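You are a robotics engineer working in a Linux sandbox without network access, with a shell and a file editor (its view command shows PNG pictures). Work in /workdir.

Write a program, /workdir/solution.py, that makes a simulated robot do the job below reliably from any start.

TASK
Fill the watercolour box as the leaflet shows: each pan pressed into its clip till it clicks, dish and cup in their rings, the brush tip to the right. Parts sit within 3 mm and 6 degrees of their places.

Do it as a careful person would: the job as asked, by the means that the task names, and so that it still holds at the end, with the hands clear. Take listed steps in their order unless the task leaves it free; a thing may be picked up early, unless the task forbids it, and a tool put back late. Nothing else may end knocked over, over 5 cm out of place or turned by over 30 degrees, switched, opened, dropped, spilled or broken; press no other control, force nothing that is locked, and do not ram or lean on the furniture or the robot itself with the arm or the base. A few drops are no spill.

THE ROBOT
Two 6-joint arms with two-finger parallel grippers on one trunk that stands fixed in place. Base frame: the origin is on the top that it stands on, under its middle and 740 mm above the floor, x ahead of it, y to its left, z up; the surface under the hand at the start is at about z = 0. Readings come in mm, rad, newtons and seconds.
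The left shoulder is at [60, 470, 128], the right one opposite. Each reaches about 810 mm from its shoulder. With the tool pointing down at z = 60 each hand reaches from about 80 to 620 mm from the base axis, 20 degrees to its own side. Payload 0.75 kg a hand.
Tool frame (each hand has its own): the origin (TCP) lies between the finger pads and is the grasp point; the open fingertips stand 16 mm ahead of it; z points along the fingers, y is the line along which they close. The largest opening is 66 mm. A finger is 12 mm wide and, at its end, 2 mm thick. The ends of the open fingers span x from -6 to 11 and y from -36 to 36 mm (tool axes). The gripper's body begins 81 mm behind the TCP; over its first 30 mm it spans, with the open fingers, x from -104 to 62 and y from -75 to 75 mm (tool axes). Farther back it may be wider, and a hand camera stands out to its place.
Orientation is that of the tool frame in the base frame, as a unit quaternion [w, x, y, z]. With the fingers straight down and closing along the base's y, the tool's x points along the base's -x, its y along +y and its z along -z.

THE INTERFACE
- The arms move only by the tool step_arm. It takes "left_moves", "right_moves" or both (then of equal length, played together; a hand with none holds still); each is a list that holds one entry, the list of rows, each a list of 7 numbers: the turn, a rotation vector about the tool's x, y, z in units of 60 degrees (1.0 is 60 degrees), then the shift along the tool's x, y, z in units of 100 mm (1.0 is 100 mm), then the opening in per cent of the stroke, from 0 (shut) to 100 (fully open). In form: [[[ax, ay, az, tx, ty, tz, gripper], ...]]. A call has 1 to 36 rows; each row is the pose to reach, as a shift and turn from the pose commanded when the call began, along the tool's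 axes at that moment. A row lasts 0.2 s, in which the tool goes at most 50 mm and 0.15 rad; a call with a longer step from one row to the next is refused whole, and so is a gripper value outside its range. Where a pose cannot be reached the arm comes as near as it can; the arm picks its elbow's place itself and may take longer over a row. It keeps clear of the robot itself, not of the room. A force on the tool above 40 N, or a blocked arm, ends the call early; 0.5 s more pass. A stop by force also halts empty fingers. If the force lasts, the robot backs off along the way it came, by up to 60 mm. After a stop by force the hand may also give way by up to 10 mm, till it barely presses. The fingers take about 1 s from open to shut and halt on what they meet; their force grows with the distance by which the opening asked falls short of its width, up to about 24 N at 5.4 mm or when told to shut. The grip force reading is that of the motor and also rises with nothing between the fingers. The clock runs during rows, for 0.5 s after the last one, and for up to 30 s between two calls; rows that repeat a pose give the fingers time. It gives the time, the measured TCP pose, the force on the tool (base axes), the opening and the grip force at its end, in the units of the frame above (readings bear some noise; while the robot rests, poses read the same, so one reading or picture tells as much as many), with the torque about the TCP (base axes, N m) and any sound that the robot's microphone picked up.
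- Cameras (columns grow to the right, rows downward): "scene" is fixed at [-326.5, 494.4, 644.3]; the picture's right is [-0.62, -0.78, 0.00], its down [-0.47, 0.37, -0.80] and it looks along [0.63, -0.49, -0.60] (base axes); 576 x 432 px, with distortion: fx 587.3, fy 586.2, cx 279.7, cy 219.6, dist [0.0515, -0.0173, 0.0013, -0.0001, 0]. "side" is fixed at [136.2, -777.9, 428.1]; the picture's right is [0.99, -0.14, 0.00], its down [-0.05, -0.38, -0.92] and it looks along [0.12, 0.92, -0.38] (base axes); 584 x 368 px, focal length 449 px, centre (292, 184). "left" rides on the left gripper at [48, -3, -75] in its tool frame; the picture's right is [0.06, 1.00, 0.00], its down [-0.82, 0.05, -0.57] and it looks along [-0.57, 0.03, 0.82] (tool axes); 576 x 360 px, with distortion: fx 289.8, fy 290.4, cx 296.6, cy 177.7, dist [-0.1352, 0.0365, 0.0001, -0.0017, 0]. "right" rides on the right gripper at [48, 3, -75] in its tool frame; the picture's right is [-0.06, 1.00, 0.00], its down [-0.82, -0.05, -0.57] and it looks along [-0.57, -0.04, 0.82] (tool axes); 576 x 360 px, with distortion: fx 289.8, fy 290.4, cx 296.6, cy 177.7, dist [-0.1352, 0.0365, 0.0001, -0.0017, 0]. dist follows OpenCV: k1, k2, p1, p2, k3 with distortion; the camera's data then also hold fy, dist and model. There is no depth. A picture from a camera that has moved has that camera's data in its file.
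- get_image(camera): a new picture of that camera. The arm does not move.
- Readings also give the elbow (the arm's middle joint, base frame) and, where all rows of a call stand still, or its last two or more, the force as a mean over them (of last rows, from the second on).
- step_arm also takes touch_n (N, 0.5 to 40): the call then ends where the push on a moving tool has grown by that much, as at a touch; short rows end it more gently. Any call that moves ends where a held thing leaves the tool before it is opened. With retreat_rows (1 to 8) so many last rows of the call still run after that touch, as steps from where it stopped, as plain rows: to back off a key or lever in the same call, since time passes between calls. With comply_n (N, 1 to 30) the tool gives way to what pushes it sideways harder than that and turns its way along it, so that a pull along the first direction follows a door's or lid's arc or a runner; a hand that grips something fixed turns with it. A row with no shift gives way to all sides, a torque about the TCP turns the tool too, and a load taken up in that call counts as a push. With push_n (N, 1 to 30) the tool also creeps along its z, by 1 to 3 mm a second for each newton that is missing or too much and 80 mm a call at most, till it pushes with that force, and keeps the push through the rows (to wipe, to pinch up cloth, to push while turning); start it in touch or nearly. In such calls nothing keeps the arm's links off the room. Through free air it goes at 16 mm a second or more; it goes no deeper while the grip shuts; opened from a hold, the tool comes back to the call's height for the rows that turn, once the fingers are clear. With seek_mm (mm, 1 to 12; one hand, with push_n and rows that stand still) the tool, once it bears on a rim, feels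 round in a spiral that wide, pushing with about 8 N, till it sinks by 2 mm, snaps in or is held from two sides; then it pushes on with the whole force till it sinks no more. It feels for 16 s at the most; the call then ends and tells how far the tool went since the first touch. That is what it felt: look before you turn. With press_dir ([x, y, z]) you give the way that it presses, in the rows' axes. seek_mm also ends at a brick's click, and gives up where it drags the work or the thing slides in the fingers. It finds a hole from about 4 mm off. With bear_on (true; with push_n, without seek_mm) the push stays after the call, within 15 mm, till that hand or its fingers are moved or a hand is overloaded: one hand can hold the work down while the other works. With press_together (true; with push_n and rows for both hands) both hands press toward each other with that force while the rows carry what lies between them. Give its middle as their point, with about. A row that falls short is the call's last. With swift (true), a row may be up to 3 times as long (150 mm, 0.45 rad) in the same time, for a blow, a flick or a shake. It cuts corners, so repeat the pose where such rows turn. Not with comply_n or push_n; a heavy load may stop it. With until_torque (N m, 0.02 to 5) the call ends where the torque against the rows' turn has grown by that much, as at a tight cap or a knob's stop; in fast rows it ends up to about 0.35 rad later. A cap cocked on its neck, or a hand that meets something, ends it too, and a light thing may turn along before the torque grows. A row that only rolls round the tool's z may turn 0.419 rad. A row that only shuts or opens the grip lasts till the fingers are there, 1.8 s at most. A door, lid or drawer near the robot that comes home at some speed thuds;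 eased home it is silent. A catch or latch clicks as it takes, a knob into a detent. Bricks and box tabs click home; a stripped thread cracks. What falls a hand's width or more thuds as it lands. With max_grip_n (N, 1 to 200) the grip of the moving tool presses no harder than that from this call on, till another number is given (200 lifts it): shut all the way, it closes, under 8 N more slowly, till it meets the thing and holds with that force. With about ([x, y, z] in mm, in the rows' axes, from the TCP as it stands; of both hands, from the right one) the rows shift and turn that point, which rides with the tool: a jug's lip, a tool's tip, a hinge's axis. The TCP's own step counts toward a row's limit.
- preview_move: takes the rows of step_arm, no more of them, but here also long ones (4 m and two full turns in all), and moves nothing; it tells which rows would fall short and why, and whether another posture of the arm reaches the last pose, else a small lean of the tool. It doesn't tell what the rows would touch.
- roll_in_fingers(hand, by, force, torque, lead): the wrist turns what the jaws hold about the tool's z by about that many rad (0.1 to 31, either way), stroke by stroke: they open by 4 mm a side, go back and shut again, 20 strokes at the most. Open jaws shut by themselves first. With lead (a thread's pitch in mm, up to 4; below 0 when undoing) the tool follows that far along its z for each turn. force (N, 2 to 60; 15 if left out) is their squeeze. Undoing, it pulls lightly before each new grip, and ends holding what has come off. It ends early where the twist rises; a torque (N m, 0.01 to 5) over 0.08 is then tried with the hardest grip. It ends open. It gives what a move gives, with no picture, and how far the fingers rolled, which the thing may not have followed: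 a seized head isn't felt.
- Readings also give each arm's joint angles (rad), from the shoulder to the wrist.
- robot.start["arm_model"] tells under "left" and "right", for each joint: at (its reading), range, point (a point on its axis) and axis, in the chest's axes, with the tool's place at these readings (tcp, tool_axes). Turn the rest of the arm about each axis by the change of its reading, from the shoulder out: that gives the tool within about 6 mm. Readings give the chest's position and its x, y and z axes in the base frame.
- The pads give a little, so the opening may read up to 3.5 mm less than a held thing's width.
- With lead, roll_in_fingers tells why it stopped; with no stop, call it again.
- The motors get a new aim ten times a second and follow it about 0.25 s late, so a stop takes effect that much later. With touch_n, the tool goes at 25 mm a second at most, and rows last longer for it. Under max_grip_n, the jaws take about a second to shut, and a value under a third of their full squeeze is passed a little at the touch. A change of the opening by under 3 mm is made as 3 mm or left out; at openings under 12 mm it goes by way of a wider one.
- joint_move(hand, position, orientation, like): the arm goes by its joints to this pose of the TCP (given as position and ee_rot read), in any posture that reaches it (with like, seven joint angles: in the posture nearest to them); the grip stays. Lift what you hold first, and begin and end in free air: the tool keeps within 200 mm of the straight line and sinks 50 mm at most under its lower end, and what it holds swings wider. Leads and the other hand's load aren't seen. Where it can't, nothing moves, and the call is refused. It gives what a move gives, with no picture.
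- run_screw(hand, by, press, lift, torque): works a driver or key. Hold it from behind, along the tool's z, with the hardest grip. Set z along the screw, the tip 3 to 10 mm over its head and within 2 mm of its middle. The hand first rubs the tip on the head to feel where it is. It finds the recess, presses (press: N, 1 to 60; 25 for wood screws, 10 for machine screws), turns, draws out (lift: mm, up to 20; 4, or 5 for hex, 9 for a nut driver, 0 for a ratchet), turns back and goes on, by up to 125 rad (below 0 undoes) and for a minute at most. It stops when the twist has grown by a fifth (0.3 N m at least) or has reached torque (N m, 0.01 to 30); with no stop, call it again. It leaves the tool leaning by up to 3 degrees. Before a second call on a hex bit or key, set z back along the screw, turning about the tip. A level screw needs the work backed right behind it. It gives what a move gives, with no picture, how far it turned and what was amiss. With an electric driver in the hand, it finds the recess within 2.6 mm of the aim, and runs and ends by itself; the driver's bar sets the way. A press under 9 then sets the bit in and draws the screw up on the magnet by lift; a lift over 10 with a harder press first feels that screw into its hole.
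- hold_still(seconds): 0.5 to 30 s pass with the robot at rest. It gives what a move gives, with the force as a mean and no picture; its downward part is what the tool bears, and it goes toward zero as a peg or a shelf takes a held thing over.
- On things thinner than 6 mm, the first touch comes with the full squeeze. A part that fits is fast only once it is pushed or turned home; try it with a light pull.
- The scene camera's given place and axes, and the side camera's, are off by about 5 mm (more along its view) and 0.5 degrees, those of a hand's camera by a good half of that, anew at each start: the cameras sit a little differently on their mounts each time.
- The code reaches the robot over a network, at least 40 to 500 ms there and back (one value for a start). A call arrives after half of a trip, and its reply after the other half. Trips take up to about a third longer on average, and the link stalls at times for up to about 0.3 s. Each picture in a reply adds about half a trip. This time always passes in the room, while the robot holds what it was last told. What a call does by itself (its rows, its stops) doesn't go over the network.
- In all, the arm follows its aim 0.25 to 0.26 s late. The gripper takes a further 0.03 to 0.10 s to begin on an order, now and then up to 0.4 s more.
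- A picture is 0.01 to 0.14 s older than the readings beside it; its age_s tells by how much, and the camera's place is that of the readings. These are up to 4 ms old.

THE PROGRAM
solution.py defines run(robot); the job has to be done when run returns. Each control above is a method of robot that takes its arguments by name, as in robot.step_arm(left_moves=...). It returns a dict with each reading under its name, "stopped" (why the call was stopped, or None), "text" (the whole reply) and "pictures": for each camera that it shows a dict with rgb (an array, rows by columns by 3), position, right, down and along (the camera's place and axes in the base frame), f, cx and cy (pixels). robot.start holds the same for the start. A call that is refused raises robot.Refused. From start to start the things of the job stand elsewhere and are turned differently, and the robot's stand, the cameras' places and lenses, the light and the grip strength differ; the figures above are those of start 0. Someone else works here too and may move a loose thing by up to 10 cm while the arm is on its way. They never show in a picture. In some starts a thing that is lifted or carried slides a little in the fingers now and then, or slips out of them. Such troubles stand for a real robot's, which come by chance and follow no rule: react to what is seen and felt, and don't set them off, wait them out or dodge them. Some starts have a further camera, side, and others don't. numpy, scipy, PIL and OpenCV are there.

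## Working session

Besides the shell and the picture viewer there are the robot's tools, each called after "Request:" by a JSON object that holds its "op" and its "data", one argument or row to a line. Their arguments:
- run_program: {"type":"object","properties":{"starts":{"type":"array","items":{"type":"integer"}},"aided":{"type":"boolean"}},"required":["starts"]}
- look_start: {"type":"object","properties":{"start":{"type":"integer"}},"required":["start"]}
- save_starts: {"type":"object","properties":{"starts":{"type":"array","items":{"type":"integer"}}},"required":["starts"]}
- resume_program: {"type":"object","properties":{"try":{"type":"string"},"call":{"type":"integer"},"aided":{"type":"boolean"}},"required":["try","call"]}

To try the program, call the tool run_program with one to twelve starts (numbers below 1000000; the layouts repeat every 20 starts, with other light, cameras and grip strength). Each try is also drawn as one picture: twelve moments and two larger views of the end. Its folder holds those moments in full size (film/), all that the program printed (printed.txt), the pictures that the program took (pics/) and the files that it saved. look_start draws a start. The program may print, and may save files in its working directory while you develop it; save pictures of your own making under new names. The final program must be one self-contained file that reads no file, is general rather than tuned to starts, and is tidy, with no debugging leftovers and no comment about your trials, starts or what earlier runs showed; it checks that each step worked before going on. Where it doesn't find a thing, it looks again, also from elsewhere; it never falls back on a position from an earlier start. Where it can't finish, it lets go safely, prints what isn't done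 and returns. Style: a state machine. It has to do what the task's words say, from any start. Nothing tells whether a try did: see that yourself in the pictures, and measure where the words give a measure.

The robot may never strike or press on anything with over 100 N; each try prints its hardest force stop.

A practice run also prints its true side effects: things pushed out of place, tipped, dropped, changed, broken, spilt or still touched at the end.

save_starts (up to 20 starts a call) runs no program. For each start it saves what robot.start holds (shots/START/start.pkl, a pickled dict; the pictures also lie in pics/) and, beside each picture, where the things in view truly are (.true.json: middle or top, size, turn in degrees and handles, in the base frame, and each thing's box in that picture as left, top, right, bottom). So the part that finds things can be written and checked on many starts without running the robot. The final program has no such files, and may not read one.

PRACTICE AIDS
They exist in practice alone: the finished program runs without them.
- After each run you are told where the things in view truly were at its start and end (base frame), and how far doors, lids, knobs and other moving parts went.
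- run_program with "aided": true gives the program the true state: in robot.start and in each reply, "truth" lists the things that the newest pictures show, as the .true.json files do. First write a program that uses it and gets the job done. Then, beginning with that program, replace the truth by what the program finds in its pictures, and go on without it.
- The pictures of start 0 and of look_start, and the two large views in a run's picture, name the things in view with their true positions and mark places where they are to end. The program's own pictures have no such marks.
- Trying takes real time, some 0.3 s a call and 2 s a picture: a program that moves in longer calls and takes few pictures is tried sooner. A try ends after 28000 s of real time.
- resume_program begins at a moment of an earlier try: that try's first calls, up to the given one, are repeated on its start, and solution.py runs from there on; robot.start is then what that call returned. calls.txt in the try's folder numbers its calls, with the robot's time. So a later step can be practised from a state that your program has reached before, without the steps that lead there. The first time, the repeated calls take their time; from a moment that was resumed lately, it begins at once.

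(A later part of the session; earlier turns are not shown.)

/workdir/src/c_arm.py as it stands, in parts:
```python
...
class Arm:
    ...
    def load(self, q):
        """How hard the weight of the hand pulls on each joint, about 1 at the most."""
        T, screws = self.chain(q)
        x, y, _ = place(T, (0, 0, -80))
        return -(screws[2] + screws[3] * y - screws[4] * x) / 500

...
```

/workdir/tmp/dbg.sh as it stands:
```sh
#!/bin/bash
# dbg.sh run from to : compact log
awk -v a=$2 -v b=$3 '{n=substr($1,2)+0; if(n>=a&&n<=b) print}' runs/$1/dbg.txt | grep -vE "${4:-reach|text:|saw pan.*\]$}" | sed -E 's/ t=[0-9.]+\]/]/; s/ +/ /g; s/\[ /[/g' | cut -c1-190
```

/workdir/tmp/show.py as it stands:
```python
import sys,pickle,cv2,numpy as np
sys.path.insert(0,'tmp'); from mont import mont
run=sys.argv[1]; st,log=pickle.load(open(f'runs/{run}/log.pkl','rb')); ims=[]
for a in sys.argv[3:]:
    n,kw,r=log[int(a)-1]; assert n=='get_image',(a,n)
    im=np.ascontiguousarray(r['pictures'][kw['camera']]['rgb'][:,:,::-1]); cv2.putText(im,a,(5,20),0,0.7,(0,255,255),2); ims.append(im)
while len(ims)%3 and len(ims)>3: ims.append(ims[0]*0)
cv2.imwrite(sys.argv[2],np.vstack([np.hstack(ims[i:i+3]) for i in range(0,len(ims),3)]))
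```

View /workdir/tmp/a.png

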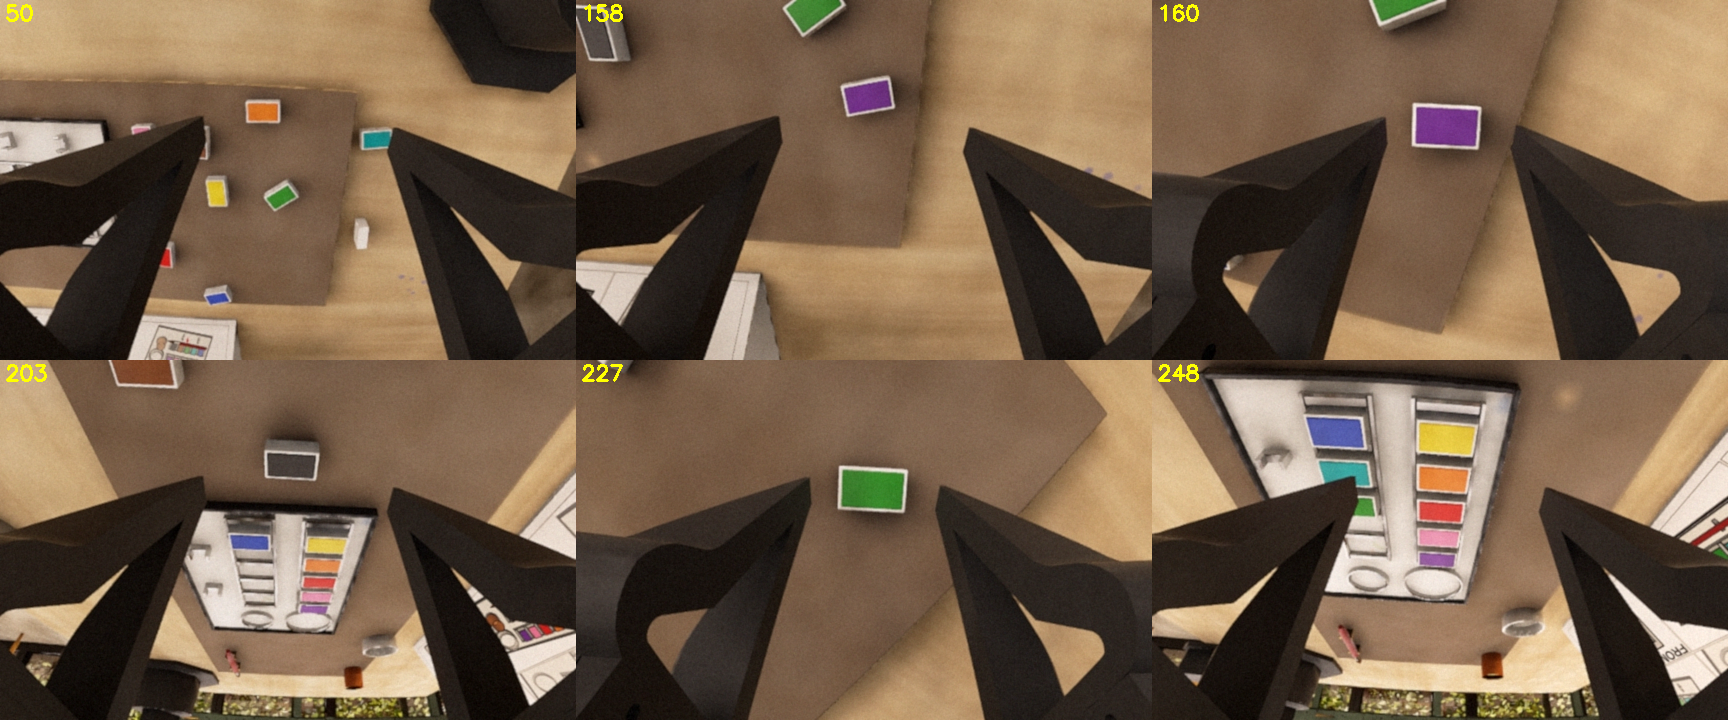

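```bash
cd /workdir && tmp/dbg.sh 014_start5 52 165 "reach|saw pan.*\]$| cal |== (press|release|grip|insert|carry|check|approach|choose)" | head -100
```

```text
[54] board [321.42 -39.41 0. 0. 0. 0.5 ] leaflet [518.41 -37.69 0. 0. 0. 0.75] box [296.42 -39.41 0. 0. 0. 0.44]
[54] saw pan [194.06 106.53 18.02 32.56 177.04 0. ] 0.86 None
[54] == plan_grip yellow
[54] plan left [328.84 155.5 17.78 -0. 0. 131.51] pick [-0.26 -0.23 -0.94] hold [-0.86 0. 2.36 -116.41 116.41 -20.53] 45.0 [44. 82. 22.1 0. 0. 0. ] True
[56] hover [-0.22 -2.14 -0.95 -0.11 0. 0.29]
[62] grip 28.9 [-2.49 2.35 -0.52]
[65] held [0.19 -0.02 -0.82 -0.04 1.51 -0.06] 0.66 91
[65] box [1.05 4.71 0.1 -0.22 0.44 0.3 ] 0.54 140
[68] held [0.17 -0.08 -0.71 -0.03 1.99 -0.2 ] 1.0 138
[68] box [0.21 0.06 -0.01 0. -0.03 -0.05] 0.46 90
[68] off [0.43 0.49 7.15]
[70] down [0.79 -1.1 4.48] [0.59 -1.12 9.13]
[72] held [0.15 -0.05 -0.68 -0.14 1.85 -0.21] 0.9 124
[72] box [0.02 0.03 -0.03 0.02 -0.03 0.02] 0.44 88
[72] off [0.97 0.79 8.51]
[75] down [0.84 -2.58 4.1 ] [-0.62 0.58 10.15]
[77] held [0.19 -0.11 -0.76 -0.22 1.78 -0.29] 0.91 125
[77] box [-0.03 -0.12 -0.04 0.02 0.03 -0.02] 0.41 82
[77] off [0.58 1.08 8.46]
[81] down [0.91 -1.21 4.45] [0.41 -1.28 10.15]
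[83] held [0.16 0.02 -0.7 -0.09 1.9 -0.24] 0.89 123
[83] box [0.38 -0.1 -1.08 -0.18 -0.03 0.03] 0.43 82
[83] off [1.38 0.17 8.85]
[87] down [1.75 -2.16 5.65] [1.13 -1.98 10.53]
[89] held [0.21 -0.09 -0.81 0.03 2.27 -0.15] 0.97 134
[89] box [0.02 -0.25 -0.07 0.04 -0.01 0.08] 0.46 90
[89] off [0.31 0.81 7.94]
[91] down [-0.22 -0.3 5.71] [1.4 -2.32 11.1 ]
[91] TROUBLE it does not go into its place
[91] == recover yellow
[93] == set_down yellow
[102] == plan_grip yellow
[102] plan left [363.24 129.73 18.36 0. -0. 105.51] pick [-0.33 -0.09 -0.94] hold [-0.86 0. 2.36 -116.41 116.41 -20.53] 45.0 [44. 82. 22.1 0. 0. 0. ] True
[104] hover [-0.11 -0.17 -0.65 0.06 -0. -0.15]
[108] grip 28.9 [-1.01 1.38 -0.72]
[111] held [0.5 0. -0.12 -0.14 1.9 -0.15] 0.78 109
[111] box [1.07 -0.32 0.58 -0.05 0.01 0.09] 0.52 126
[113] held [0.63 -0.06 -0.44 0.03 0.04 -0.1 ] 0.96 115
[113] box [0.22 0.17 -0.06 -0.05 0.07 -0.08] 0.52 103
[113] off [1.62 0.19 9.26]
[117] down [-0.09 0.4 0.92] [0.22 -0.69 9.4 ]
[118] press 16 [340.3 44.27 25.22] [0.94 -2.38 14.35]
[119] text: heard: snap
[119] press 22 [340.64 44.22 24.18] [2.92 -4.61 16.67]
[124] box [0.25 1.31 0.17 -0.11 -0.06 0.03] 0.6 168
[124] home yellow [-0.18 0.04 0.48 0.45 0.32 0.1 ] 0.97 186
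[124] == plan_grip orange
[124] plan left [234.9 212.41 17.7 0. 0. 2.72] pick [-0.02 0.34 -0.94] hold [-0.86 0. 2.36 -116.41 116.41 -20.53] 45.0 [44. 56. 22.1 0. 0. 0. ] True
[127] saw pan [198.78 100.08 17.98 146.7 104.33 0. ] 0.72 None
[127] hover [1.14 -0.08 0.88 -0.07 -0. 0.19]
[132] grip 28.9 [1.65 -3.36 -0.8 ]
[136] held [-0.45 0. 0.02 0.07 2.61 -0.07] 0.67 92
[136] box [-0.22 -0.13 0.64 -0.14 -0.03 -0.09] 0.57 157
[138] held [-0.55 0.01 0.12 -0.41 1.86 -0.4 ] 0.97 134
[138] box [-0.08 0.09 -0.38 0.14 -0.08 0. ] 0.62 132
[138] off [0.56 0.02 8.9 ]
[140] down [0.03 -0.15 0.82] [0.74 -1.34 9.07]
[141] text: heard: snap
[141] press 16 [341.13 17.52 24.81] [1.3 -2.69 13.72]
[146] box [0.58 0.08 0.14 0.04 -0.03 -0.15] 0.67 176
[146] home orange [-0.03 0.3 -0.21 0.54 0.11 -0.36] 0.97 187
[146] == plan_grip red
[146] plan left [426.45 50.59 17.8 0. 0. 174.91] pick [-0.03 -0.34 -0.94] hold [-0.86 0. 2.36 -116.41 116.41 -20.53] 45.0 [44. 30. 22.1 0. 0. 0. ] True
[148] hover [-0.72 0.02 -1.77 0.09 -0. -0.24]
[151] grip 28.9 [0.48 -0.63 4.24]
[154] held [0.3 -0.08 -3.92 0.19 -19.86 -0.1 ] 0.82 98
[154] box [-0.13 0.07 0.55 -0.16 -0.03 -0. ] 0.61 183
[157] held [-1.81 0.06 1.11 0.29 -12.17 -0.12] 0.7 90
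[157] box [0.49 -0.09 -0.23 0.13 -0.13 0.03] 0.46 119
[157] off [0. 0.05 3.19]
[161] down [-1.26 0.62 -0.73] [1.62 -3.67 6.13]
[162] press 16 [341.09 -8.22 26. ] [4.21 -6.42 14.33]
[163] press 22 [340.97 -8.06 25.82] [5.12 -9.34 17.54]
[164] press 28 [340.72 -7.7 25.53] [5.26 -9.72 18.73]
[165] press 33 [340.42 -6.38 23.95] [5.81 -10.56 21.85]
```

```bash
cd /workdir && python3 tmp/show.py 014_start5 tmp/a.png 46 65 68 124 154 157;  tmp/dbg.sh 014_start5 28 46 "reach|saw"; tmp/dbg.sh 014_start5 151 200 "reach|== (press|release|grip|insert|carry|check|approach|choose)" | head -50
```

```text
[28] board [322.03 -40. 0. 0. 0. -0.25] leaflet [520. -38.87 0. 0. 0. 0.25] box [298.03 -40. 0. 0. 0. 0.29]
[28] == choose None
[28] == calibrate None
[31] cal (np.float64(0.6398104265402843), 540)
[33] cal (np.float64(0.6544622425629291), 572)
[35] cal (np.float64(0.5323834196891192), 411)
[37] cal (np.float64(0.4740853658536585), 311)
[40] cal (np.float64(0.7215189873417721), 399)
[42] cal (np.float64(0.5800711743772242), 326)
[44] cal (np.float64(0.7021276595744681), 297)
[46] cal (np.float64(0.7560975609756098), 372)
[46] == survey None
[151] grip 28.9 [0.48 -0.63 4.24]
[154] held [0.3 -0.08 -3.92 0.19 -19.86 -0.1 ] 0.82 98
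[154] box [-0.13 0.07 0.55 -0.16 -0.03 -0. ] 0.61 183
[157] held [-1.81 0.06 1.11 0.29 -12.17 -0.12] 0.7 90
[157] box [0.49 -0.09 -0.23 0.13 -0.13 0.03] 0.46 119
[157] off [0. 0.05 3.19]
[161] down [-1.26 0.62 -0.73] [1.62 -3.67 6.13]
[162] press 16 [341.09 -8.22 26. ] [4.21 -6.42 14.33]
[163] press 22 [340.97 -8.06 25.82] [5.12 -9.34 17.54]
[164] press 28 [340.72 -7.7 25.53] [5.26 -9.72 18.73]
[165] press 33 [340.42 -6.38 23.95] [5.81 -10.56 21.85]
[166] press 38 [340.77 -5.63 23.29] [5.56 -10.45 28.45]
[171] box [-0.67 0.42 0.03 -0.02 0.12 0.15] 0.51 187
[171] home red [0.01 -0.11 0.49 -0.87 0.67 -0.07] 0.79 152
[175] press 16 [341.56 -10.62 30.19] [0.17 -0.82 14.75]
[176] press 22 [341.36 -10.24 30.21] [2.99 -6.3 18.42]
[177] press 28 [341.15 -10.11 30.17] [4.12 -8.4 23.27]
[178] press 33 [341.02 -9.64 30.2 ] [2.57 -5.84 24.41]
[179] press 38 [340.82 -9.47 30.02] [6.72 -12.22 28.56]
[182] box [-0.66 0.88 -0. -0.08 0.01 -0.02] 0.7 251
[182] home red [-0.37 0.32 0.83 0.32 0.58 0.86] 1.0 192
[182] saw pan [340.67 -6.24 23.1 -0. -0. 1.26] 1.0 [254.36 83.73 72.39]
[182] saw pan [305.34 109.98 17.61 0. 0. 0.44] 0.98 [76.82 69.93 65.02]
[182] saw pan [340.19 -27.14 34.93 68.54 69.76 -68.54] 0.74 None
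[182] == examine red
[185] == examine red
[187] saw pan [194.36 105.87 18.22 31.46 177.24 0. ] 0.96 None
[187] saw pan [305.18 109.77 17.35 -0. 0. 0.47] 1.0 [97.61 88.42 81.9 ]
[187] saw pan [193.7 163.79 17.5 -0. -0. 110.06] 0.97 [238.57 140.89 82.36]
[187] saw pan [336.25 51.56 26.32 -0. 0. 179.93] 0.76 [254.07 253.88 129.66]
[187] == plan_grip red
[187] plan left [194.36 105.87 18.22 31.46 177.24 0. ] pick [0.66 -0.24 -0.71] hold [0. 0. 1. 68.89 0. -166.31] 34.0 [256.09 148.85 27.5 11.78 -89.45 11.78] False
[190] saw pan [195.32 108.62 18.06 31.18 177.29 -0. ] 1.0 None
[190] tri [194.94 108.16 21.48 31.88 177.17 0. ]
[190] hover [2.13 -2.36 -2.47 -0.19 0. 0.19]
[193] grip 17.7 [-1.14 -1.68 2.16]
[194] == set_down red
```

View /workdir/tmp/a.png

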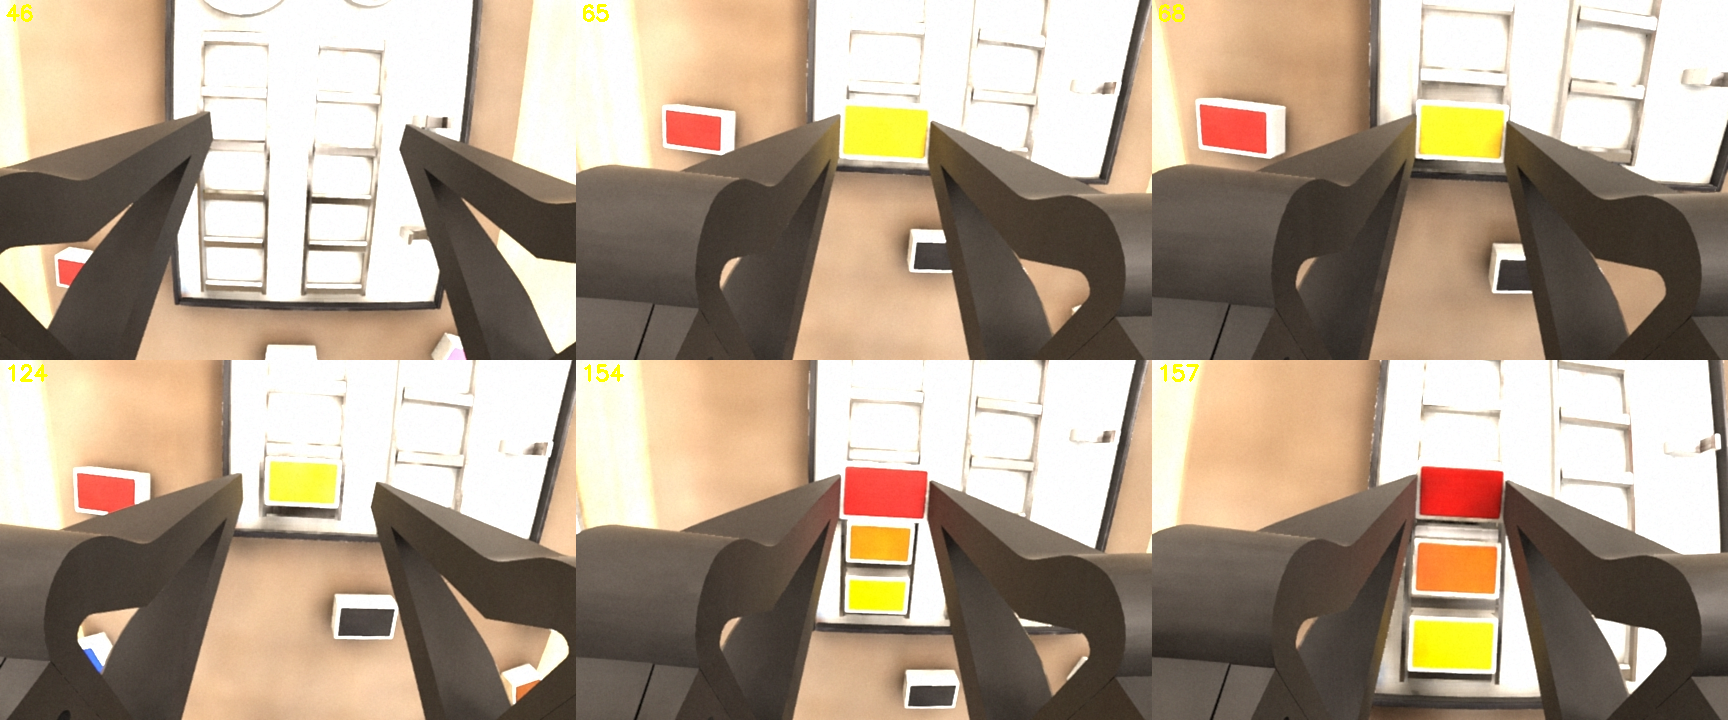

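```bash
cd /workdir && tmp/dbg.sh 014_start5 200 1400 "reach|saw|== (press|release|grip|insert|carry|check|approach|choose|examine|plan|set_down|recover|prepare|survey)|hover|tri|grip|plan|held|box|off|board" | head -40; tmp/dbg.sh 014_start5 228 244 "xxx" | head -40
```

```text
[242] TROUBLE the left arm fell short
[266] TROUBLE the left arm fell short
[297] down [2.99 -3.91 10.55] [0.79 -0.67 12.22]
[304] TROUBLE the left arm fell short
[338] TROUBLE the left arm fell short
[369] TROUBLE the left arm fell short
[400] TROUBLE the left arm fell short
[432] text: heard: snap
[437] down [2.64 -4.71 11.13] [0.37 -0.7 13.6 ]
[446] down [1.64 -3.3 11.24] [0.46 -0.82 13.58]
[455] down [1.4 -2.61 11.08] [2.59 -4.35 14.57]
[462] TROUBLE the left arm fell short
[479] TROUBLE the left arm fell short
[501] down [1.82 -3.11 11.54] [1.42 -2.66 13.64]
[508] TROUBLE the left arm fell short
[534] TROUBLE the left arm fell short
[734] down [-0.63 0.08 0.08] [-0.79 0.41 5.15]
[735] text: heard: snap
[735] press 16 [341.32 -59.92 23.67] [1.1 -1.82 12.33]
[740] home violet [-0.13 0.49 -0.02 -0.02 1.08 -0.12] 0.98 189
[756] down [-0.54 -0.47 0.15] [0.25 0.11 9.76]
[757] text: heard: snap
[757] press 16 [284.95 42.99 23.87] [1.5 -3.22 14.48]
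[762] home blue [-0.11 0.17 -0.12 0.57 0.27 0.09] 0.97 187
[777] down [-0.04 -0.81 0.87] [2.13 -3.39 10.49]
[778] text: heard: snap
[778] press 16 [285.32 18.79 23.48] [1.55 -3.33 14.4 ]
[783] home teal [-0.06 0.06 -0.24 -0.54 1.34 0.45] 0.91 174
[797] down [-0.76 -0.28 0.51] [0.04 0.11 8.68]
[798] text: heard: snap
[798] press 16 [285.53 -8.48 22.97] [1.96 -4.64 13.26]
[803] home green [-0. 0.2 -0.15 0.2 1.28 0.18] 0.92 176
[816] down [-0.38 -0.2 -0.6 ] [-0.39 0.47 7.8 ]
[817] text: heard: snap
[817] press 16 [285.87 -31.81 21.87] [0.05 -1.17 14.82]
[822] home brown [-0.07 0.26 -0.12 0.26 1.11 0.02] 0.96 185
[971] down [-0.28 -0.86 0.73] [0.61 0.31 8.46]
[976] home dish [0.27 -0.96 0.52 -0.2 0.51 -0. ] 0.91 146
[988] down [-0.6 -0.71 -2.28] [0.36 0.36 12.88]
[993] home cup [0.57 -0.08 0.25 0.23 0.39 -0. ] 0.83 75
[229] saw pan [194.32 164.67 17.22 -0. -0. 110.63] 1.0 [241.88 138.04 74.88]
[229] saw pan [256.52 152.66 18.37 178.44 23.78 -0. ] 0.86 None
[229] tri [194.44 165.5 17.71 -0. -0. 110.58]
[229] hover [0.51 -0.08 -0.3 0.07 0. -0.2 ]
[229] == grip red
[230] reach [-0.64 0.04 -1.36]
[231] reach [-0.22 -0.36 0.56]
[232] grip 28.9 [0.54 -0.08 2.85]
[233] == carry red
[235] held [0.13 -0.02 -0.28 -0.08 0.06 -0.66] 0.56 77
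[235] box [0.04 0.03 0.37 0.02 -0.1 0.1 ] 0.56 151
[235] == insert red
[236] reach [-0.68 0.63 -3.71]
[237] reach [-0.73 0.8 -3.67]
[238] held [0.25 0. -0.22 0.04 2.53 -0.98] 0.7 97
[238] box [0.03 -0.08 -0.12 0.06 0.02 -0.04] 0.53 101
[238] off [1.87 -0.7 12.45]
[239] reach [-0.76 1.16 -5.54]
[240] reach [-0.77 1.18 -5.38]
[241] reach [-0.8 1.2 -5.2]
[242] reach [-0.83 1.41 -5.2 ]
[242] TROUBLE the left arm fell short
[242] == recover red
[244] == set_down red
```

```bash
cd /workdir && tmp/dbg.sh 014_start13 52 260 "reach|saw pan.*\]$| cal |press |== (press|release|grip|insert|carry|check|approach|choose)|held|  box|off|snap|down" | head -50
```

```text
[54] board [342.67 -38.84 0. 0. 0. -2.75] leaflet [493.19 -86. 0. 0. 0. -4. ] box [294.46 -42.83 0. 0. 0. -0.51]
[54] saw pan [152.6 47.14 9.42 68.58 70.37 70.37] 0.99 None
[54] == plan_grip yellow
[54] plan left [306.8 157.43 17.63 -0. -0. 2.9 ] pick [0.02 -0.34 -0.94] hold [-0.86 0. 2.36 -116.41 116.41 -20.53] 45.0 [44. 82. 22.1 0. 0. 0. ] True
[56] hover [-0.92 0.27 -0.95 0.22 -0. -0.61]
[59] grip 28.9 [0.21 -0.78 3.05]
[73] home yellow [-0.01 0.28 0.3 1.16 -0.16 -0.11] 1.0 172
[73] == plan_grip orange
[73] plan left [127.34 205.13 5.7 -0. -0. 128.59] pick [-0.27 -0.21 -0.94] hold [-0.86 0. 2.36 -116.41 116.41 -20.53] 45.0 [44. 56. 22.1 0. 0. 0. ] True
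[75] hover [-0.46 0.29 -0.76 0.11 0. -0.29]
[78] grip 28.9 [1.43 -0.45 4.25]
[93] home orange [0.1 0.28 0.3 0.37 0.02 0.07] 1.0 172
[93] == plan_grip red
[93] plan left [367.34 111.04 17.84 0. -0. 4.75] pick [0.03 -0.34 -0.94] hold [-0.86 0. 2.36 -116.41 116.41 -20.53] 45.0 [44. 30. 22.1 0. 0. 0. ] True
[95] saw pan [512.3 92.23 5.94 129.77 124.76 -0. ] 0.71 None
[95] hover [0.1 0.62 -0.18 0.1 0. -0.26]
[98] grip 28.9 [1.52 -0.72 2.87]
[113] home red [0.09 0.28 0.14 0.22 -0.82 -0.24] 1.0 192
[113] == examine pink
[116] saw pan [153.37 48.35 9.56 -68.52 -70.46 70.46] 0.86 None
[116] == plan_grip pink
[116] == examine pink
[119] == survey pink
[127] saw pan [152.62 47.05 9.43 68.74 70.13 70.13] 1.0 None
[129] saw pan [277.79 -12.51 24.02 -172.41 -2.96 29.51] 0.93 None
[129] saw pan [279.45 -37.43 24.75 173.79 -2.8 32.76] 0.91 None
[129] saw pan [276.68 -61.88 25.51 180.01 0.09 0. ] 0.91 None
[129] saw pan [279.93 14.43 22.19 -0.01 155.66 43.53] 0.86 None
[129] saw pan [330.25 -61.52 26.03 180.01 -0.85 -0. ] 0.76 None
[129] == examine pink
[131] saw pan [280.57 -13.5 24.33 -153.66 3.04 -13.08] 0.98 None
[131] saw pan [334.76 -63.32 23.37 -154.08 0.6 -28.52] 0.9 None
[131] saw pan [281.13 9.9 20.38 162.89 -0.33 -0.01] 0.87 None
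[131] saw pan [280.04 -39.15 26.01 0.11 180.01 0. ] 0.8 None
[131] saw pan [281.95 31.65 26.73 0.81 -152.54 -86.17] 0.86 None
[131] saw pan [280.03 -63.6 25.85 180.01 -0.73 -0. ] 0.88 None
[131] saw pan [327.49 -44.89 40.69 -48.51 -71.23 -96.19] 0.84 None
[131] == plan_grip pink
[131] plan left [280.57 -13.5 24.33 -153.66 3.04 -13.08] pick [0.14 -0.16 -0.98] hold [0. 0. 1. -27.41 -27.41 86.94] 38.0 [430.28 19.88 22.9 83.85 64.34 53.99] False
[133] saw pan [279.67 -11.96 25.76 -165.3 -0.61 9.2 ] 0.93 None
[133] saw pan [279.64 15.06 19.83 3.41 -173.28 -5.07] 0.89 None
[133] saw pan [280.88 34. 26.22 180.01 -0.46 -0. ] 0.81 None
[133] saw pan [335.3 -57.47 19.43 6.91 167.88 -16.84] 0.8 None
[133] saw pan [253.52 40.52 22.12 127.58 127. 0. ] 0.76 None
[133] saw pan [277.46 -38.3 35.38 -69.63 -69.07 -69.63] 0.79 None
[133] tri [279.67 -11.96 25.76 -165.3 -0.61 9.2 ]
[133] hover [-1.43 0.58 -1.73 -13.08 11.45 -9.15]
[133] == plan_grip pink
[133] plan left [279.67 -11.96 25.76 -165.3 -0.61 9.2 ] pick [-0.08 -0.51 -0.86] hold [0. -0. 1. -35.18 -35.18 84.93] 45.0 [424.75 -85.5 22. 89.45 11.78 11.78] False
[135] saw pan [284.45 -32.39 25.42 0.21 180.01 -0. ] 0.89 None
```

```bash
cd /workdir && tmp/dbg.sh 014_start17 112 175 "reach|saw pan.*\]$| cal |press |== (press|release|grip|insert|carry|check|approach|choose)|held|  box|off|snap|down" | head -30; echo; tmp/dbg.sh 014_start4 54 125 "saw pan.*\]$| cal |press |== (press|release|grip|insert|carry|check|approach|choose)|held|  box|off|snap|down" | head -60
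```

```text
[117] TROUBLE the left arm had to keep clear of the robot
[117] == recover red
[122] saw pan [226.97 40.87 25.74 180.01 0.78 -0. ] 1.0 None
[122] saw pan [229.39 18.47 26.28 180.01 1.64 -0. ] 0.96 None
[122] saw pan [226.19 65.92 26.01 180.01 0.99 0. ] 0.86 None
[122] saw pan [279.99 -5.56 25.91 2.13 -180. 0. ] 0.77 None
[122] saw pan [230.88 -1.41 29.38 90.01 0.49 0.49] 0.82 None
[122] saw pan [231.92 87.59 34.96 -69.65 69.05 69.65] 0.77 None
[122] saw pan [277.88 18.3 30.36 -111.91 -6.21 -3.59] 0.86 None
[122] == prepare red
[122] == examine red
[124] saw pan [226.65 67.95 16.73 177.81 7.19 13.89] 0.81 None
[124] == plan_grip red
[124] == plan_grip red
[124] == examine red
[127] saw pan [225.47 70.04 14.72 -144.19 6.3 -24.89] 0.92 None
[127] saw pan [225.8 88.58 28.05 0.83 -146.13 -103.91] 0.81 None
[127] == plan_grip red
[127] == examine red
[130] saw pan [225.24 95.64 19.37 60.9 0.2 1.96] 0.85 None
[130] == examine red
[133] saw pan [225.3 60.74 22.7 -167.25 -3.39 4.68] 0.91 None
[133] saw pan [226.13 33.17 25.97 180.01 1.63 0. ] 0.84 None
[133] saw pan [225.53 84.43 29.17 -90. -0.67 0.67] 0.82 None
[133] saw pan [225.91 -13.86 25.81 180.01 1.15 0. ] 0.96 None
[133] saw pan [225.56 9.97 26.75 -69.27 3.11 8.19] 0.84 None
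[133] saw pan [280.83 -10.2 19.9 -147.05 1.25 -18.99] 0.91 None
[133] == plan_grip red
[133] plan left [226.13 33.17 25.97 180.01 1.63 0. ] pick [-0.01 0.57 -0.82] hold [0. 0. 1. -27.41 -27.41 86.94] 45.0 [369.29 32.07 22.9 99.37 -13.08 -10.98] False
[136] saw pan [226.96 41.29 17.25 -165. 0.81 -17.83] 0.89 None

[54] board [218.57 10. 0. 0. 0. -0.5 ] leaflet [414.25 -69.7 0. 0. 0. 0.25] box [192.61 11.98 0. 0. 0. -0.06]
[54] saw pan [46.59 266.8 5.99 109.15 143.15 0. ] 1.0 None
[54] == plan_grip yellow
[54] plan left [264.39 196.94 17.47 0. -0. 132.77] pick [-0.25 -0.23 -0.94] hold [-0.86 0. 2.36 -116.41 116.41 -20.53] 45.0 [44. 82. 22.1 0. 0. 0. ] True
[56] hover [-0.21 0.84 -0.71 0.08 0. -0.23]
[57] reach [0.5 -1.64 4.37]
[58] reach [0.5 0.08 -1.69]
[59] reach [0.67 -0.63 -0.34]
[60] grip 28.8 [-0.44 0.51 2.7 ]
[64] reach [0.29 -1.12 -0.76]
[66] reach [-0.46 -1.14 0.98]
[67] reach [-0.66 0.37 0.01]
[76] home yellow [-0.11 0.36 -0.12 0.64 0.59 -0.49] 1.0 192
[76] == examine orange
[79] saw pan [47.4 267.13 6.14 109.23 143.08 -0. ] 0.77 None
[79] == plan_grip orange
[79] plan left [47.4 267.13 6.14 109.23 143.08 -0. ] pick [0.62 0.17 -0.77] hold [0. -0. 1. -31.3 -31.3 86. ] 45.0 [157.09 262.35 22.49 79.81 -61.24 -56.11] False
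[81] saw pan [46.87 268.53 6.11 108.69 143.49 0. ] 0.95 None
[81] tri [47.21 267.35 6.08 108.87 143.36 0. ]
[81] hover [-0.14 -0.26 -0.03 0.19 0. -0.22]
[82] reach [-0.82 -0.84 1.16]
[83] reach [-0.69 -0.83 0. ]
[84] grip 28.8 [-0.23 -1.08 3.31]
[93] saw pan [155.36 261.22 21.84 61.95 79.64 79.64] 0.99 None
[93] == examine orange
[96] saw pan [155.56 261.32 22.02 -61.89 -79.73 79.73] 1.0 None
[96] saw pan [66.98 167.79 7.86 146.61 104.45 -0. ] 0.9 None
[96] == plan_grip orange
[96] plan left [155.56 261.32 22.02 -61.89 -79.73 79.73] pick [0.69 0.18 -0.71] hold [-0. 0. 1. -100.85 -100.85 41.77] 45.0 [115.28 283.72 18.5 -0. -0. -75.01] False
[98] saw pan [154.91 262.8 26.75 119.41 15.48 -119.41] 0.84 None
[98] tri [154.91 262.8 26.75 119.41 15.48 -119.41]
[98] hover [2.66 -2.3 -3.04 -63.41 0.32 -63.87]
[98] == plan_grip orange
[98] plan left [154.91 262.8 26.75 119.41 15.48 -119.41] pick [0.68 0.18 -0.71] hold [-0. 0. 1. 166.31 -0. -68.89] 34.0 [115.28 283.72 18.5 -0. -0. 15. ] False
[100] saw pan [155.08 257.81 26.86 -119.58 -15.19 -119.58] 0.78 None
[100] tri [155.08 257.81 26.86 -119.58 -15.19 -119.58]
[100] hover [0.29 4.87 0.14 127.08 -0. -127.08]
[100] == plan_grip orange
[100] plan left [155.08 257.81 26.86 -119.58 -15.19 -119.58] pick [-0.62 -0.16 -0.77] hold [0. 0. 1. 163.15 -0. -76.08] 34.0 [115.28 283.72 19.78 0.65 -4.97 14.99] False
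[103] saw pan [153.17 265.85 26.75 -119.8 -14.8 -119.8 ] 0.91 None
[103] tri [153.17 265.85 26.75 -119.8 -14.8 -119.8 ]
[103] hover [-0.2 8.25 -0.03 -0.26 -0. 0.3 ]
[104] reach [0.18 -1.82 0.59]
[105] reach [-1.39 1.75 -5.98]
[106] reach [-1.93 4.52 -5.44]
[107] reach [-1.72 4.51 -5.26]
[108] reach [-1.49 4.47 -5.2 ]
[109] reach [-1.13 4.17 -5.15]
[110] reach [-1.24 4.01 -4.73]
[110] TROUBLE the left arm fell short
[110] == recover orange
[113] == prepare orange
[113] == plan_grip orange
[113] plan left [153.17 265.85 26.75 -119.8 -14.8 -119.8 ] pick [-0.69 -0.17 -0.71] hold [0. 0. 1. 0. 135.01 0. ] 34.0 [116.51 284.05 21.01 -14.39 -1.89 -164.43] False
[116] == survey orange
[125] saw pan [148.8 265.04 21.48 -58.49 -83.92 83.92] 0.84 None
[125] saw pan [149.66 265.91 21.49 -58.38 -84.06 84.06] 1.0 None
[125] == examine orange
```

```bash
cd /workdir && python3 tmp/show.py 014_start13 tmp/a.png 48 50 116 119 127 129
```

```text
(no output)
```

View /workdir/tmp/a.png

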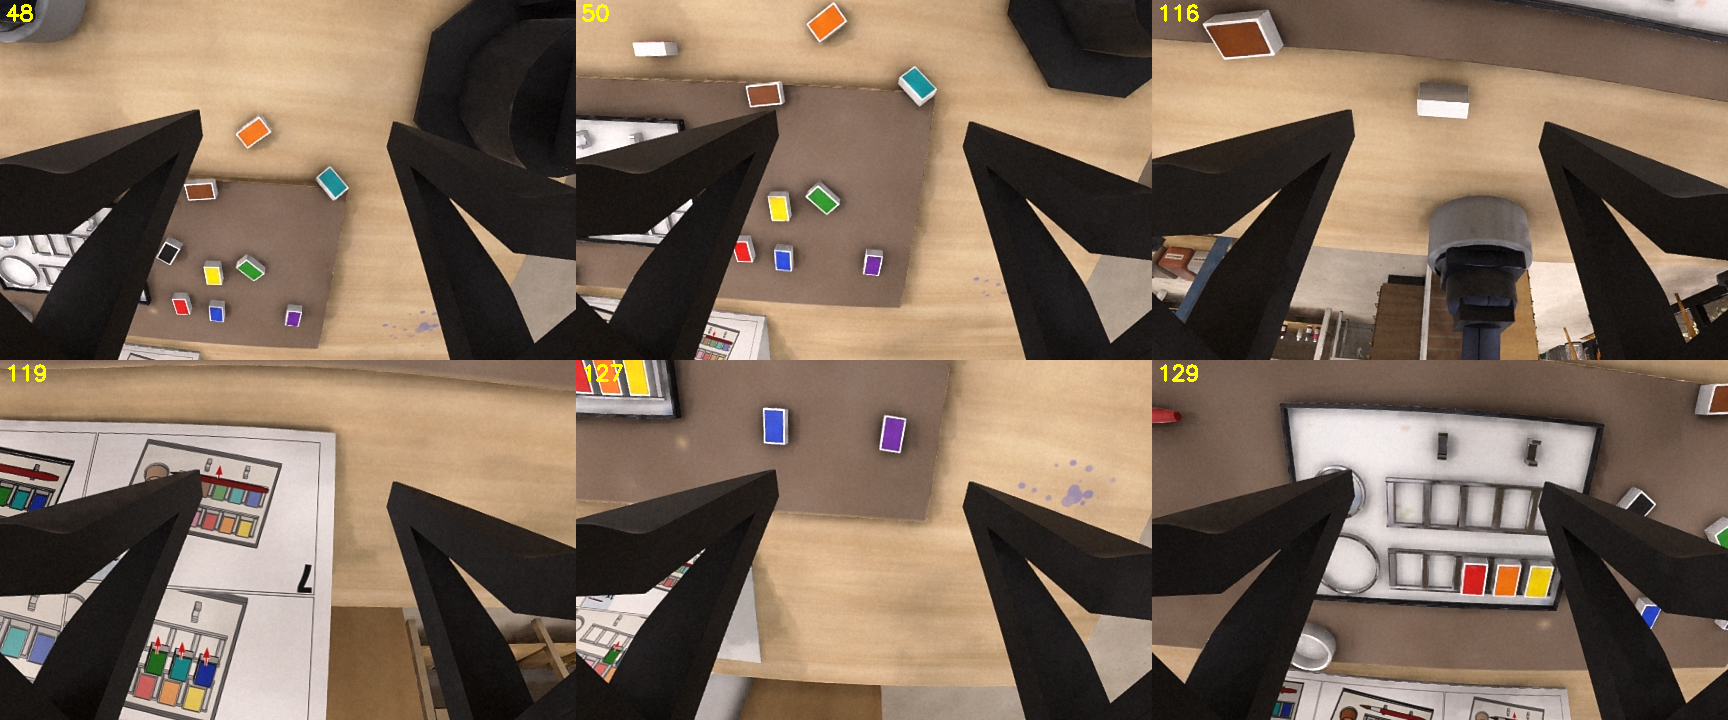

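```bash
cd /workdir && export OMP_NUM_THREADS=1 OPENBLAS_NUM_THREADS=1 && python3 - <<'EOF'
import json,glob,collections
c=collections.Counter()
for s in range(20):
    d={}
    for f in glob.glob(f'shots/{s}/pics/*.true.json'):
        t=json.load(open(f)); t=t if isinstance(t,list) else t.get('things',t)
        for o in t:
            if 'board' in o['name'] or 'leaflet' in o['name'] or 'paint box' in o['name']: d[o['name'][-7:]]=(o.get('centre') or o.get('middle'),o['size'],o.get('yaw'))
    print(s,d)
EOF
grep -h "board \[" runs/01[234]*/dbg.txt | grep -E "^\[(28|54) " | sed -E 's/ t=[0-9.]+\]/]/; s/ +/ /g; s/\[ /[/g' | cut -c1-130
```

```text
0 {'int box': ([295.0, 10.0, 20.0], [216.0, 156.0, 16.0], -90.0), 'e board': ([320.0, 10.0, 12.0], [700.0, 280.0, 24.0], -90.0), 'leaflet': ([590.0, 62.0, 133.0], [420.0, 193.0, 265.0], -86.0)}
1 {'int box': ([295.0, -40.0, 20.0], [216.0, 156.0, 16.0], -90.0), 'e board': ([320.0, -40.0, 12.0], [700.0, 280.0, 24.0], -90.0), 'leaflet': ([603.0, -78.0, 133.0], [420.0, 193.0, 265.0], -93.0)}
2 {'int box': ([295.0, -40.0, 20.0], [216.0, 156.0, 16.0], -90.0), 'e board': ([320.0, -40.0, 12.0], [700.0, 280.0, 24.0], -90.0), 'leaflet': ([601.0, -55.0, 133.0], [420.0, 193.0, 265.0], -93.0)}
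3 {'int box': ([295.0, -90.0, 20.0], [216.0, 156.0, 16.0], -90.0), 'e board': ([320.0, -90.0, 12.0], [700.0, 280.0, 24.0], -90.0), 'leaflet': ([592.0, -108.0, 133.0], [420.0, 193.0, 265.0], -95.0)}
4 {'e board': ([220.0, 10.0, 12.0], [700.0, 280.0, 24.0], -90.0), 'int box': ([195.0, 10.0, 20.0], [216.0, 156.0, 16.0], -90.0), 'leaflet': ([507.0, -68.0, 133.0], [420.0, 193.0, 265.0], -89.0)}
5 {'int box': ([295.0, -40.0, 20.0], [216.0, 156.0, 16.0], -90.0), 'e board': ([320.0, -40.0, 12.0], [700.0, 280.0, 24.0], -90.0), 'leaflet': ([609.0, -40.0, 133.0], [420.0, 193.0, 265.0], -90.0)}
6 {'int box': ([295.0, -90.0, 20.0], [216.0, 156.0, 16.0], -90.0), 'e board': ([320.0, -90.0, 12.0], [700.0, 280.0, 24.0], -90.0), 'leaflet': ([580.0, -79.0, 133.0], [420.0, 193.0, 265.0], -91.0)}
7 {'int box': ([295.0, 10.0, 20.0], [216.0, 156.0, 16.0], -90.0)}
8 {'int box': ([295.0, -40.0, 20.0], [216.0, 156.0, 16.0], -90.0), 'e board': ([320.0, -40.0, 12.0], [700.0, 280.0, 24.0], -90.0), 'leaflet': ([613.0, -43.0, 133.0], [420.0, 193.0, 265.0], -92.0)}
9 {'int box': ([295.0, -40.0, 20.0], [216.0, 156.0, 16.0], -90.0), 'e board': ([320.0, -40.0, 12.0], [700.0, 280.0, 24.0], -90.0), 'leaflet': ([617.0, -71.0, 133.0], [420.0, 193.0, 265.0], -90.0)}
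10 {'int box': ([295.0, -40.0, 20.0], [216.0, 156.0, 16.0], -90.0), 'e board': ([320.0, -40.0, 12.0], [700.0, 280.0, 24.0], -90.0), 'leaflet': ([581.0, -56.0, 133.0], [420.0, 193.0, 265.0], -90.0)}
11 {'int box': ([295.0, -40.0, 20.0], [216.0, 156.0, 16.0], -90.0), 'e board': ([320.0, -40.0, 12.0], [700.0, 280.0, 24.0], -90.0), 'leaflet': ([590.0, -38.0, 133.0], [420.0, 193.0, 265.0], -88.0)}
12 {'int box': ([245.0, 10.0, 20.0], [216.0, 156.0, 16.0], -90.0), 'e board': ([270.0, 10.0, 12.0], [700.0, 280.0, 24.0], -90.0), 'leaflet': ([536.0, -20.0, 133.0], [420.0, 193.0, 265.0], -89.0)}
13 {'int box': ([295.0, -40.0, 20.0], [216.0, 156.0, 16.0], -90.0), 'e board': ([320.0, -40.0, 12.0], [700.0, 280.0, 24.0], -90.0), 'leaflet': ([587.0, -93.0, 133.0], [420.0, 193.0, 265.0], -92.0)}
14 {'e board': ([270.0, -40.0, 12.0], [700.0, 280.0, 24.0], -90.0), 'int box': ([245.0, -40.0, 20.0], [216.0, 156.0, 16.0], -90.0), 'leaflet': ([556.0, -74.0, 133.0], [420.0, 193.0, 265.0], -90.0)}
15 {'int box': ([295.0, -40.0, 20.0], [216.0, 156.0, 16.0], -90.0), 'e board': ([320.0, -40.0, 12.0], [700.0, 280.0, 24.0], -90.0), 'leaflet': ([604.0, -22.0, 133.0], [420.0, 193.0, 265.0], -89.0)}
16 {'int box': ([295.0, -40.0, 20.0], [216.0, 156.0, 16.0], -90.0), 'e board': ([320.0, -40.0, 12.0], [700.0, 280.0, 24.0], -90.0), 'leaflet': ([606.0, -103.0, 133.0], [420.0, 193.0, 265.0], -91.0)}
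17 {'int box': ([245.0, 10.0, 20.0], [216.0, 156.0, 16.0], -90.0), 'e board': ([270.0, 10.0, 12.0], [700.0, 280.0, 24.0], -90.0), 'leaflet': ([561.0, 4.0, 133.0], [420.0, 193.0, 265.0], -92.0)}
18 {'int box': ([295.0, -40.0, 20.0], [216.0, 156.0, 16.0], -90.0), 'e board': ([320.0, -40.0, 12.0], [700.0, 280.0, 24.0], -90.0), 'leaflet': ([596.0, -69.0, 133.0], [420.0, 193.0, 265.0], -92.0)}
19 {'int box': ([295.0, -40.0, 20.0], [216.0, 156.0, 16.0], -90.0), 'e board': ([320.0, -40.0, 12.0], [700.0, 280.0, 24.0], -90.0), 'leaflet': ([600.0, -27.0, 133.0], [420.0, 193.0, 265.0], -87.0)}
[28] board [318.4 3.84 0. 0. 0. 0. ] leaflet [496.88 53.68 0. 0. 0. 4. ] box [293.4 7.84 0. 0. 0. -0.12]
[54] board [318.85 5.94 0. 0. 0. 0. ] leaflet [496.64 51.9 0. 0. 0. 4.25] box [292.85 7.94 0. 0. 0. -0.06]
[28] board [273.67 -46.97 0. 0. 0. -1. ] leaflet [470.66 -78.41 0. 0. 0. -1.75] box [249.74 -42.97 0. 0. 0. -0.41]
[54] board [270.05 -43.47 0. 0. 0. 0. ] leaflet [468.05 -79.47 0. 0. 0. -0.5 ] box [245.05 -41.47 0. 0. 0. 0.1 ]
[28] board [217.89 6.28 0. 0. 0. -0.75] leaflet [413.2 -72.27 0. 0. 0. 0. ] box [194.92 8.26 0. 0. 0. -0.65]
[54] board [217.53 7.9 0. 0. 0. -0.5 ] leaflet [413.2 -71.8 0. 0. 0. 0.25] box [191.6 11.88 0. 0. 0. -0.2 ]
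[28] board [339.25 -92.77 0. 0. 0. -0.5 ] leaflet [491.98 -81.93 0. 0. 0. -1.75] box [297.25 -92.77 0. 0. 0. -0.24]
[54] board [341. -91.28 0. 0. 0. -2. ] leaflet [493.92 -82.5 0. 0. 0. -2.25] box [300.9 -93.22 0. 0. 0. -0.61]
[28] board [337.32 -38.84 0. 0. 0. -1. ] leaflet [489.89 -87.44 0. 0. 0. -2.5 ] box [288.32 -38.82 0. 0. 0. 0.26]
[54] board [342.67 -38.84 0. 0. 0. -2.75] leaflet [493.19 -86. 0. 0. 0. -4. ] box [294.46 -42.83 0. 0. 0. -0.51]
[28] board [323.13 -45.03 0. 0. 0. -0.75] leaflet [518.04 -31.59 0. 0. 0. 0.25] box [300.13 -45.05 0. 0. 0. -0.72]
[54] board [320.86 -43.35 0. 0. 0. 0. ] leaflet [515.65 -31.35 0. 0. 0. 1.5 ] box [295.86 -43.35 0. 0. 0. -0.06]
[28] board [268.6 10.52 0. 0. 0. -0.25] leaflet [470.29 1.61 0. 0. 0. -3. ] box [243.6 8.52 0. 0. 0. 0.3 ]
[54] board [264.66 10.84 0. 0. 0. 0.5 ] leaflet [466.6 6.58 0. 0. 0. -1. ] box [239.66 10.82 0. 0. 0. 0.68]
[28] board [357.29 -45.31 0. 0. 0. -0.75] leaflet [513.29 -71.24 0. 0. 0. -3.5 ] box [300.29 -45.31 0. 0. 0. -0.24]
[54] board [321.18 -43.89 0. 0. 0. 0.25] leaflet [510.74 -72.97 0. 0. 0. -2.25] box [297.18 -41.89 0. 0. 0. 0.17]
[28] board [218.43 7.18 0. 0. 0. -0.75] leaflet [413.74 -71.37 0. 0. 0. 0.25] box [195.46 9.16 0. 0. 0. -0.49]
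[54] board [218.57 10. 0. 0. 0. -0.5 ] leaflet [414.25 -69.7 0. 0. 0. 0.25] box [192.61 11.98 0. 0. 0. -0.06]
[28] board [322.03 -40. 0. 0. 0. -0.25] leaflet [520. -38.87 0. 0. 0. 0.25] box [298.03 -40. 0. 0. 0. 0.29]
[54] board [321.42 -39.41 0. 0. 0. 0.5 ] leaflet [518.41 -37.69 0. 0. 0. 0.75] box [296.42 -39.41 0. 0. 0. 0.44]
[28] board [338.35 -93.06 0. 0. 0. -0.25] leaflet [491.03 -81.57 0. 0. 0. -1.25] box [297.35 -93.06 0. 0. 0. -0.26]
[54] board [340.57 -91.53 0. 0. 0. -2.5 ] leaflet [493.4 -82.14 0. 0. 0. -2.25] box [300.47 -93.47 0. 0. 0. -0.55]
[28] board [320.49 -35.56 0. 0. 0. 1. ] leaflet [525.46 -32.02 0. 0. 0. -1. ] box [296.49 -35.56 0. 0. 0. 1.3 ]
[54] board [323.68 -33.4 0. 0. 0. 0.5 ] leaflet [528.67 -31.65 0. 0. 0. -2. ] box [302.75 -37.4 0. 0. 0. 0.41]
```

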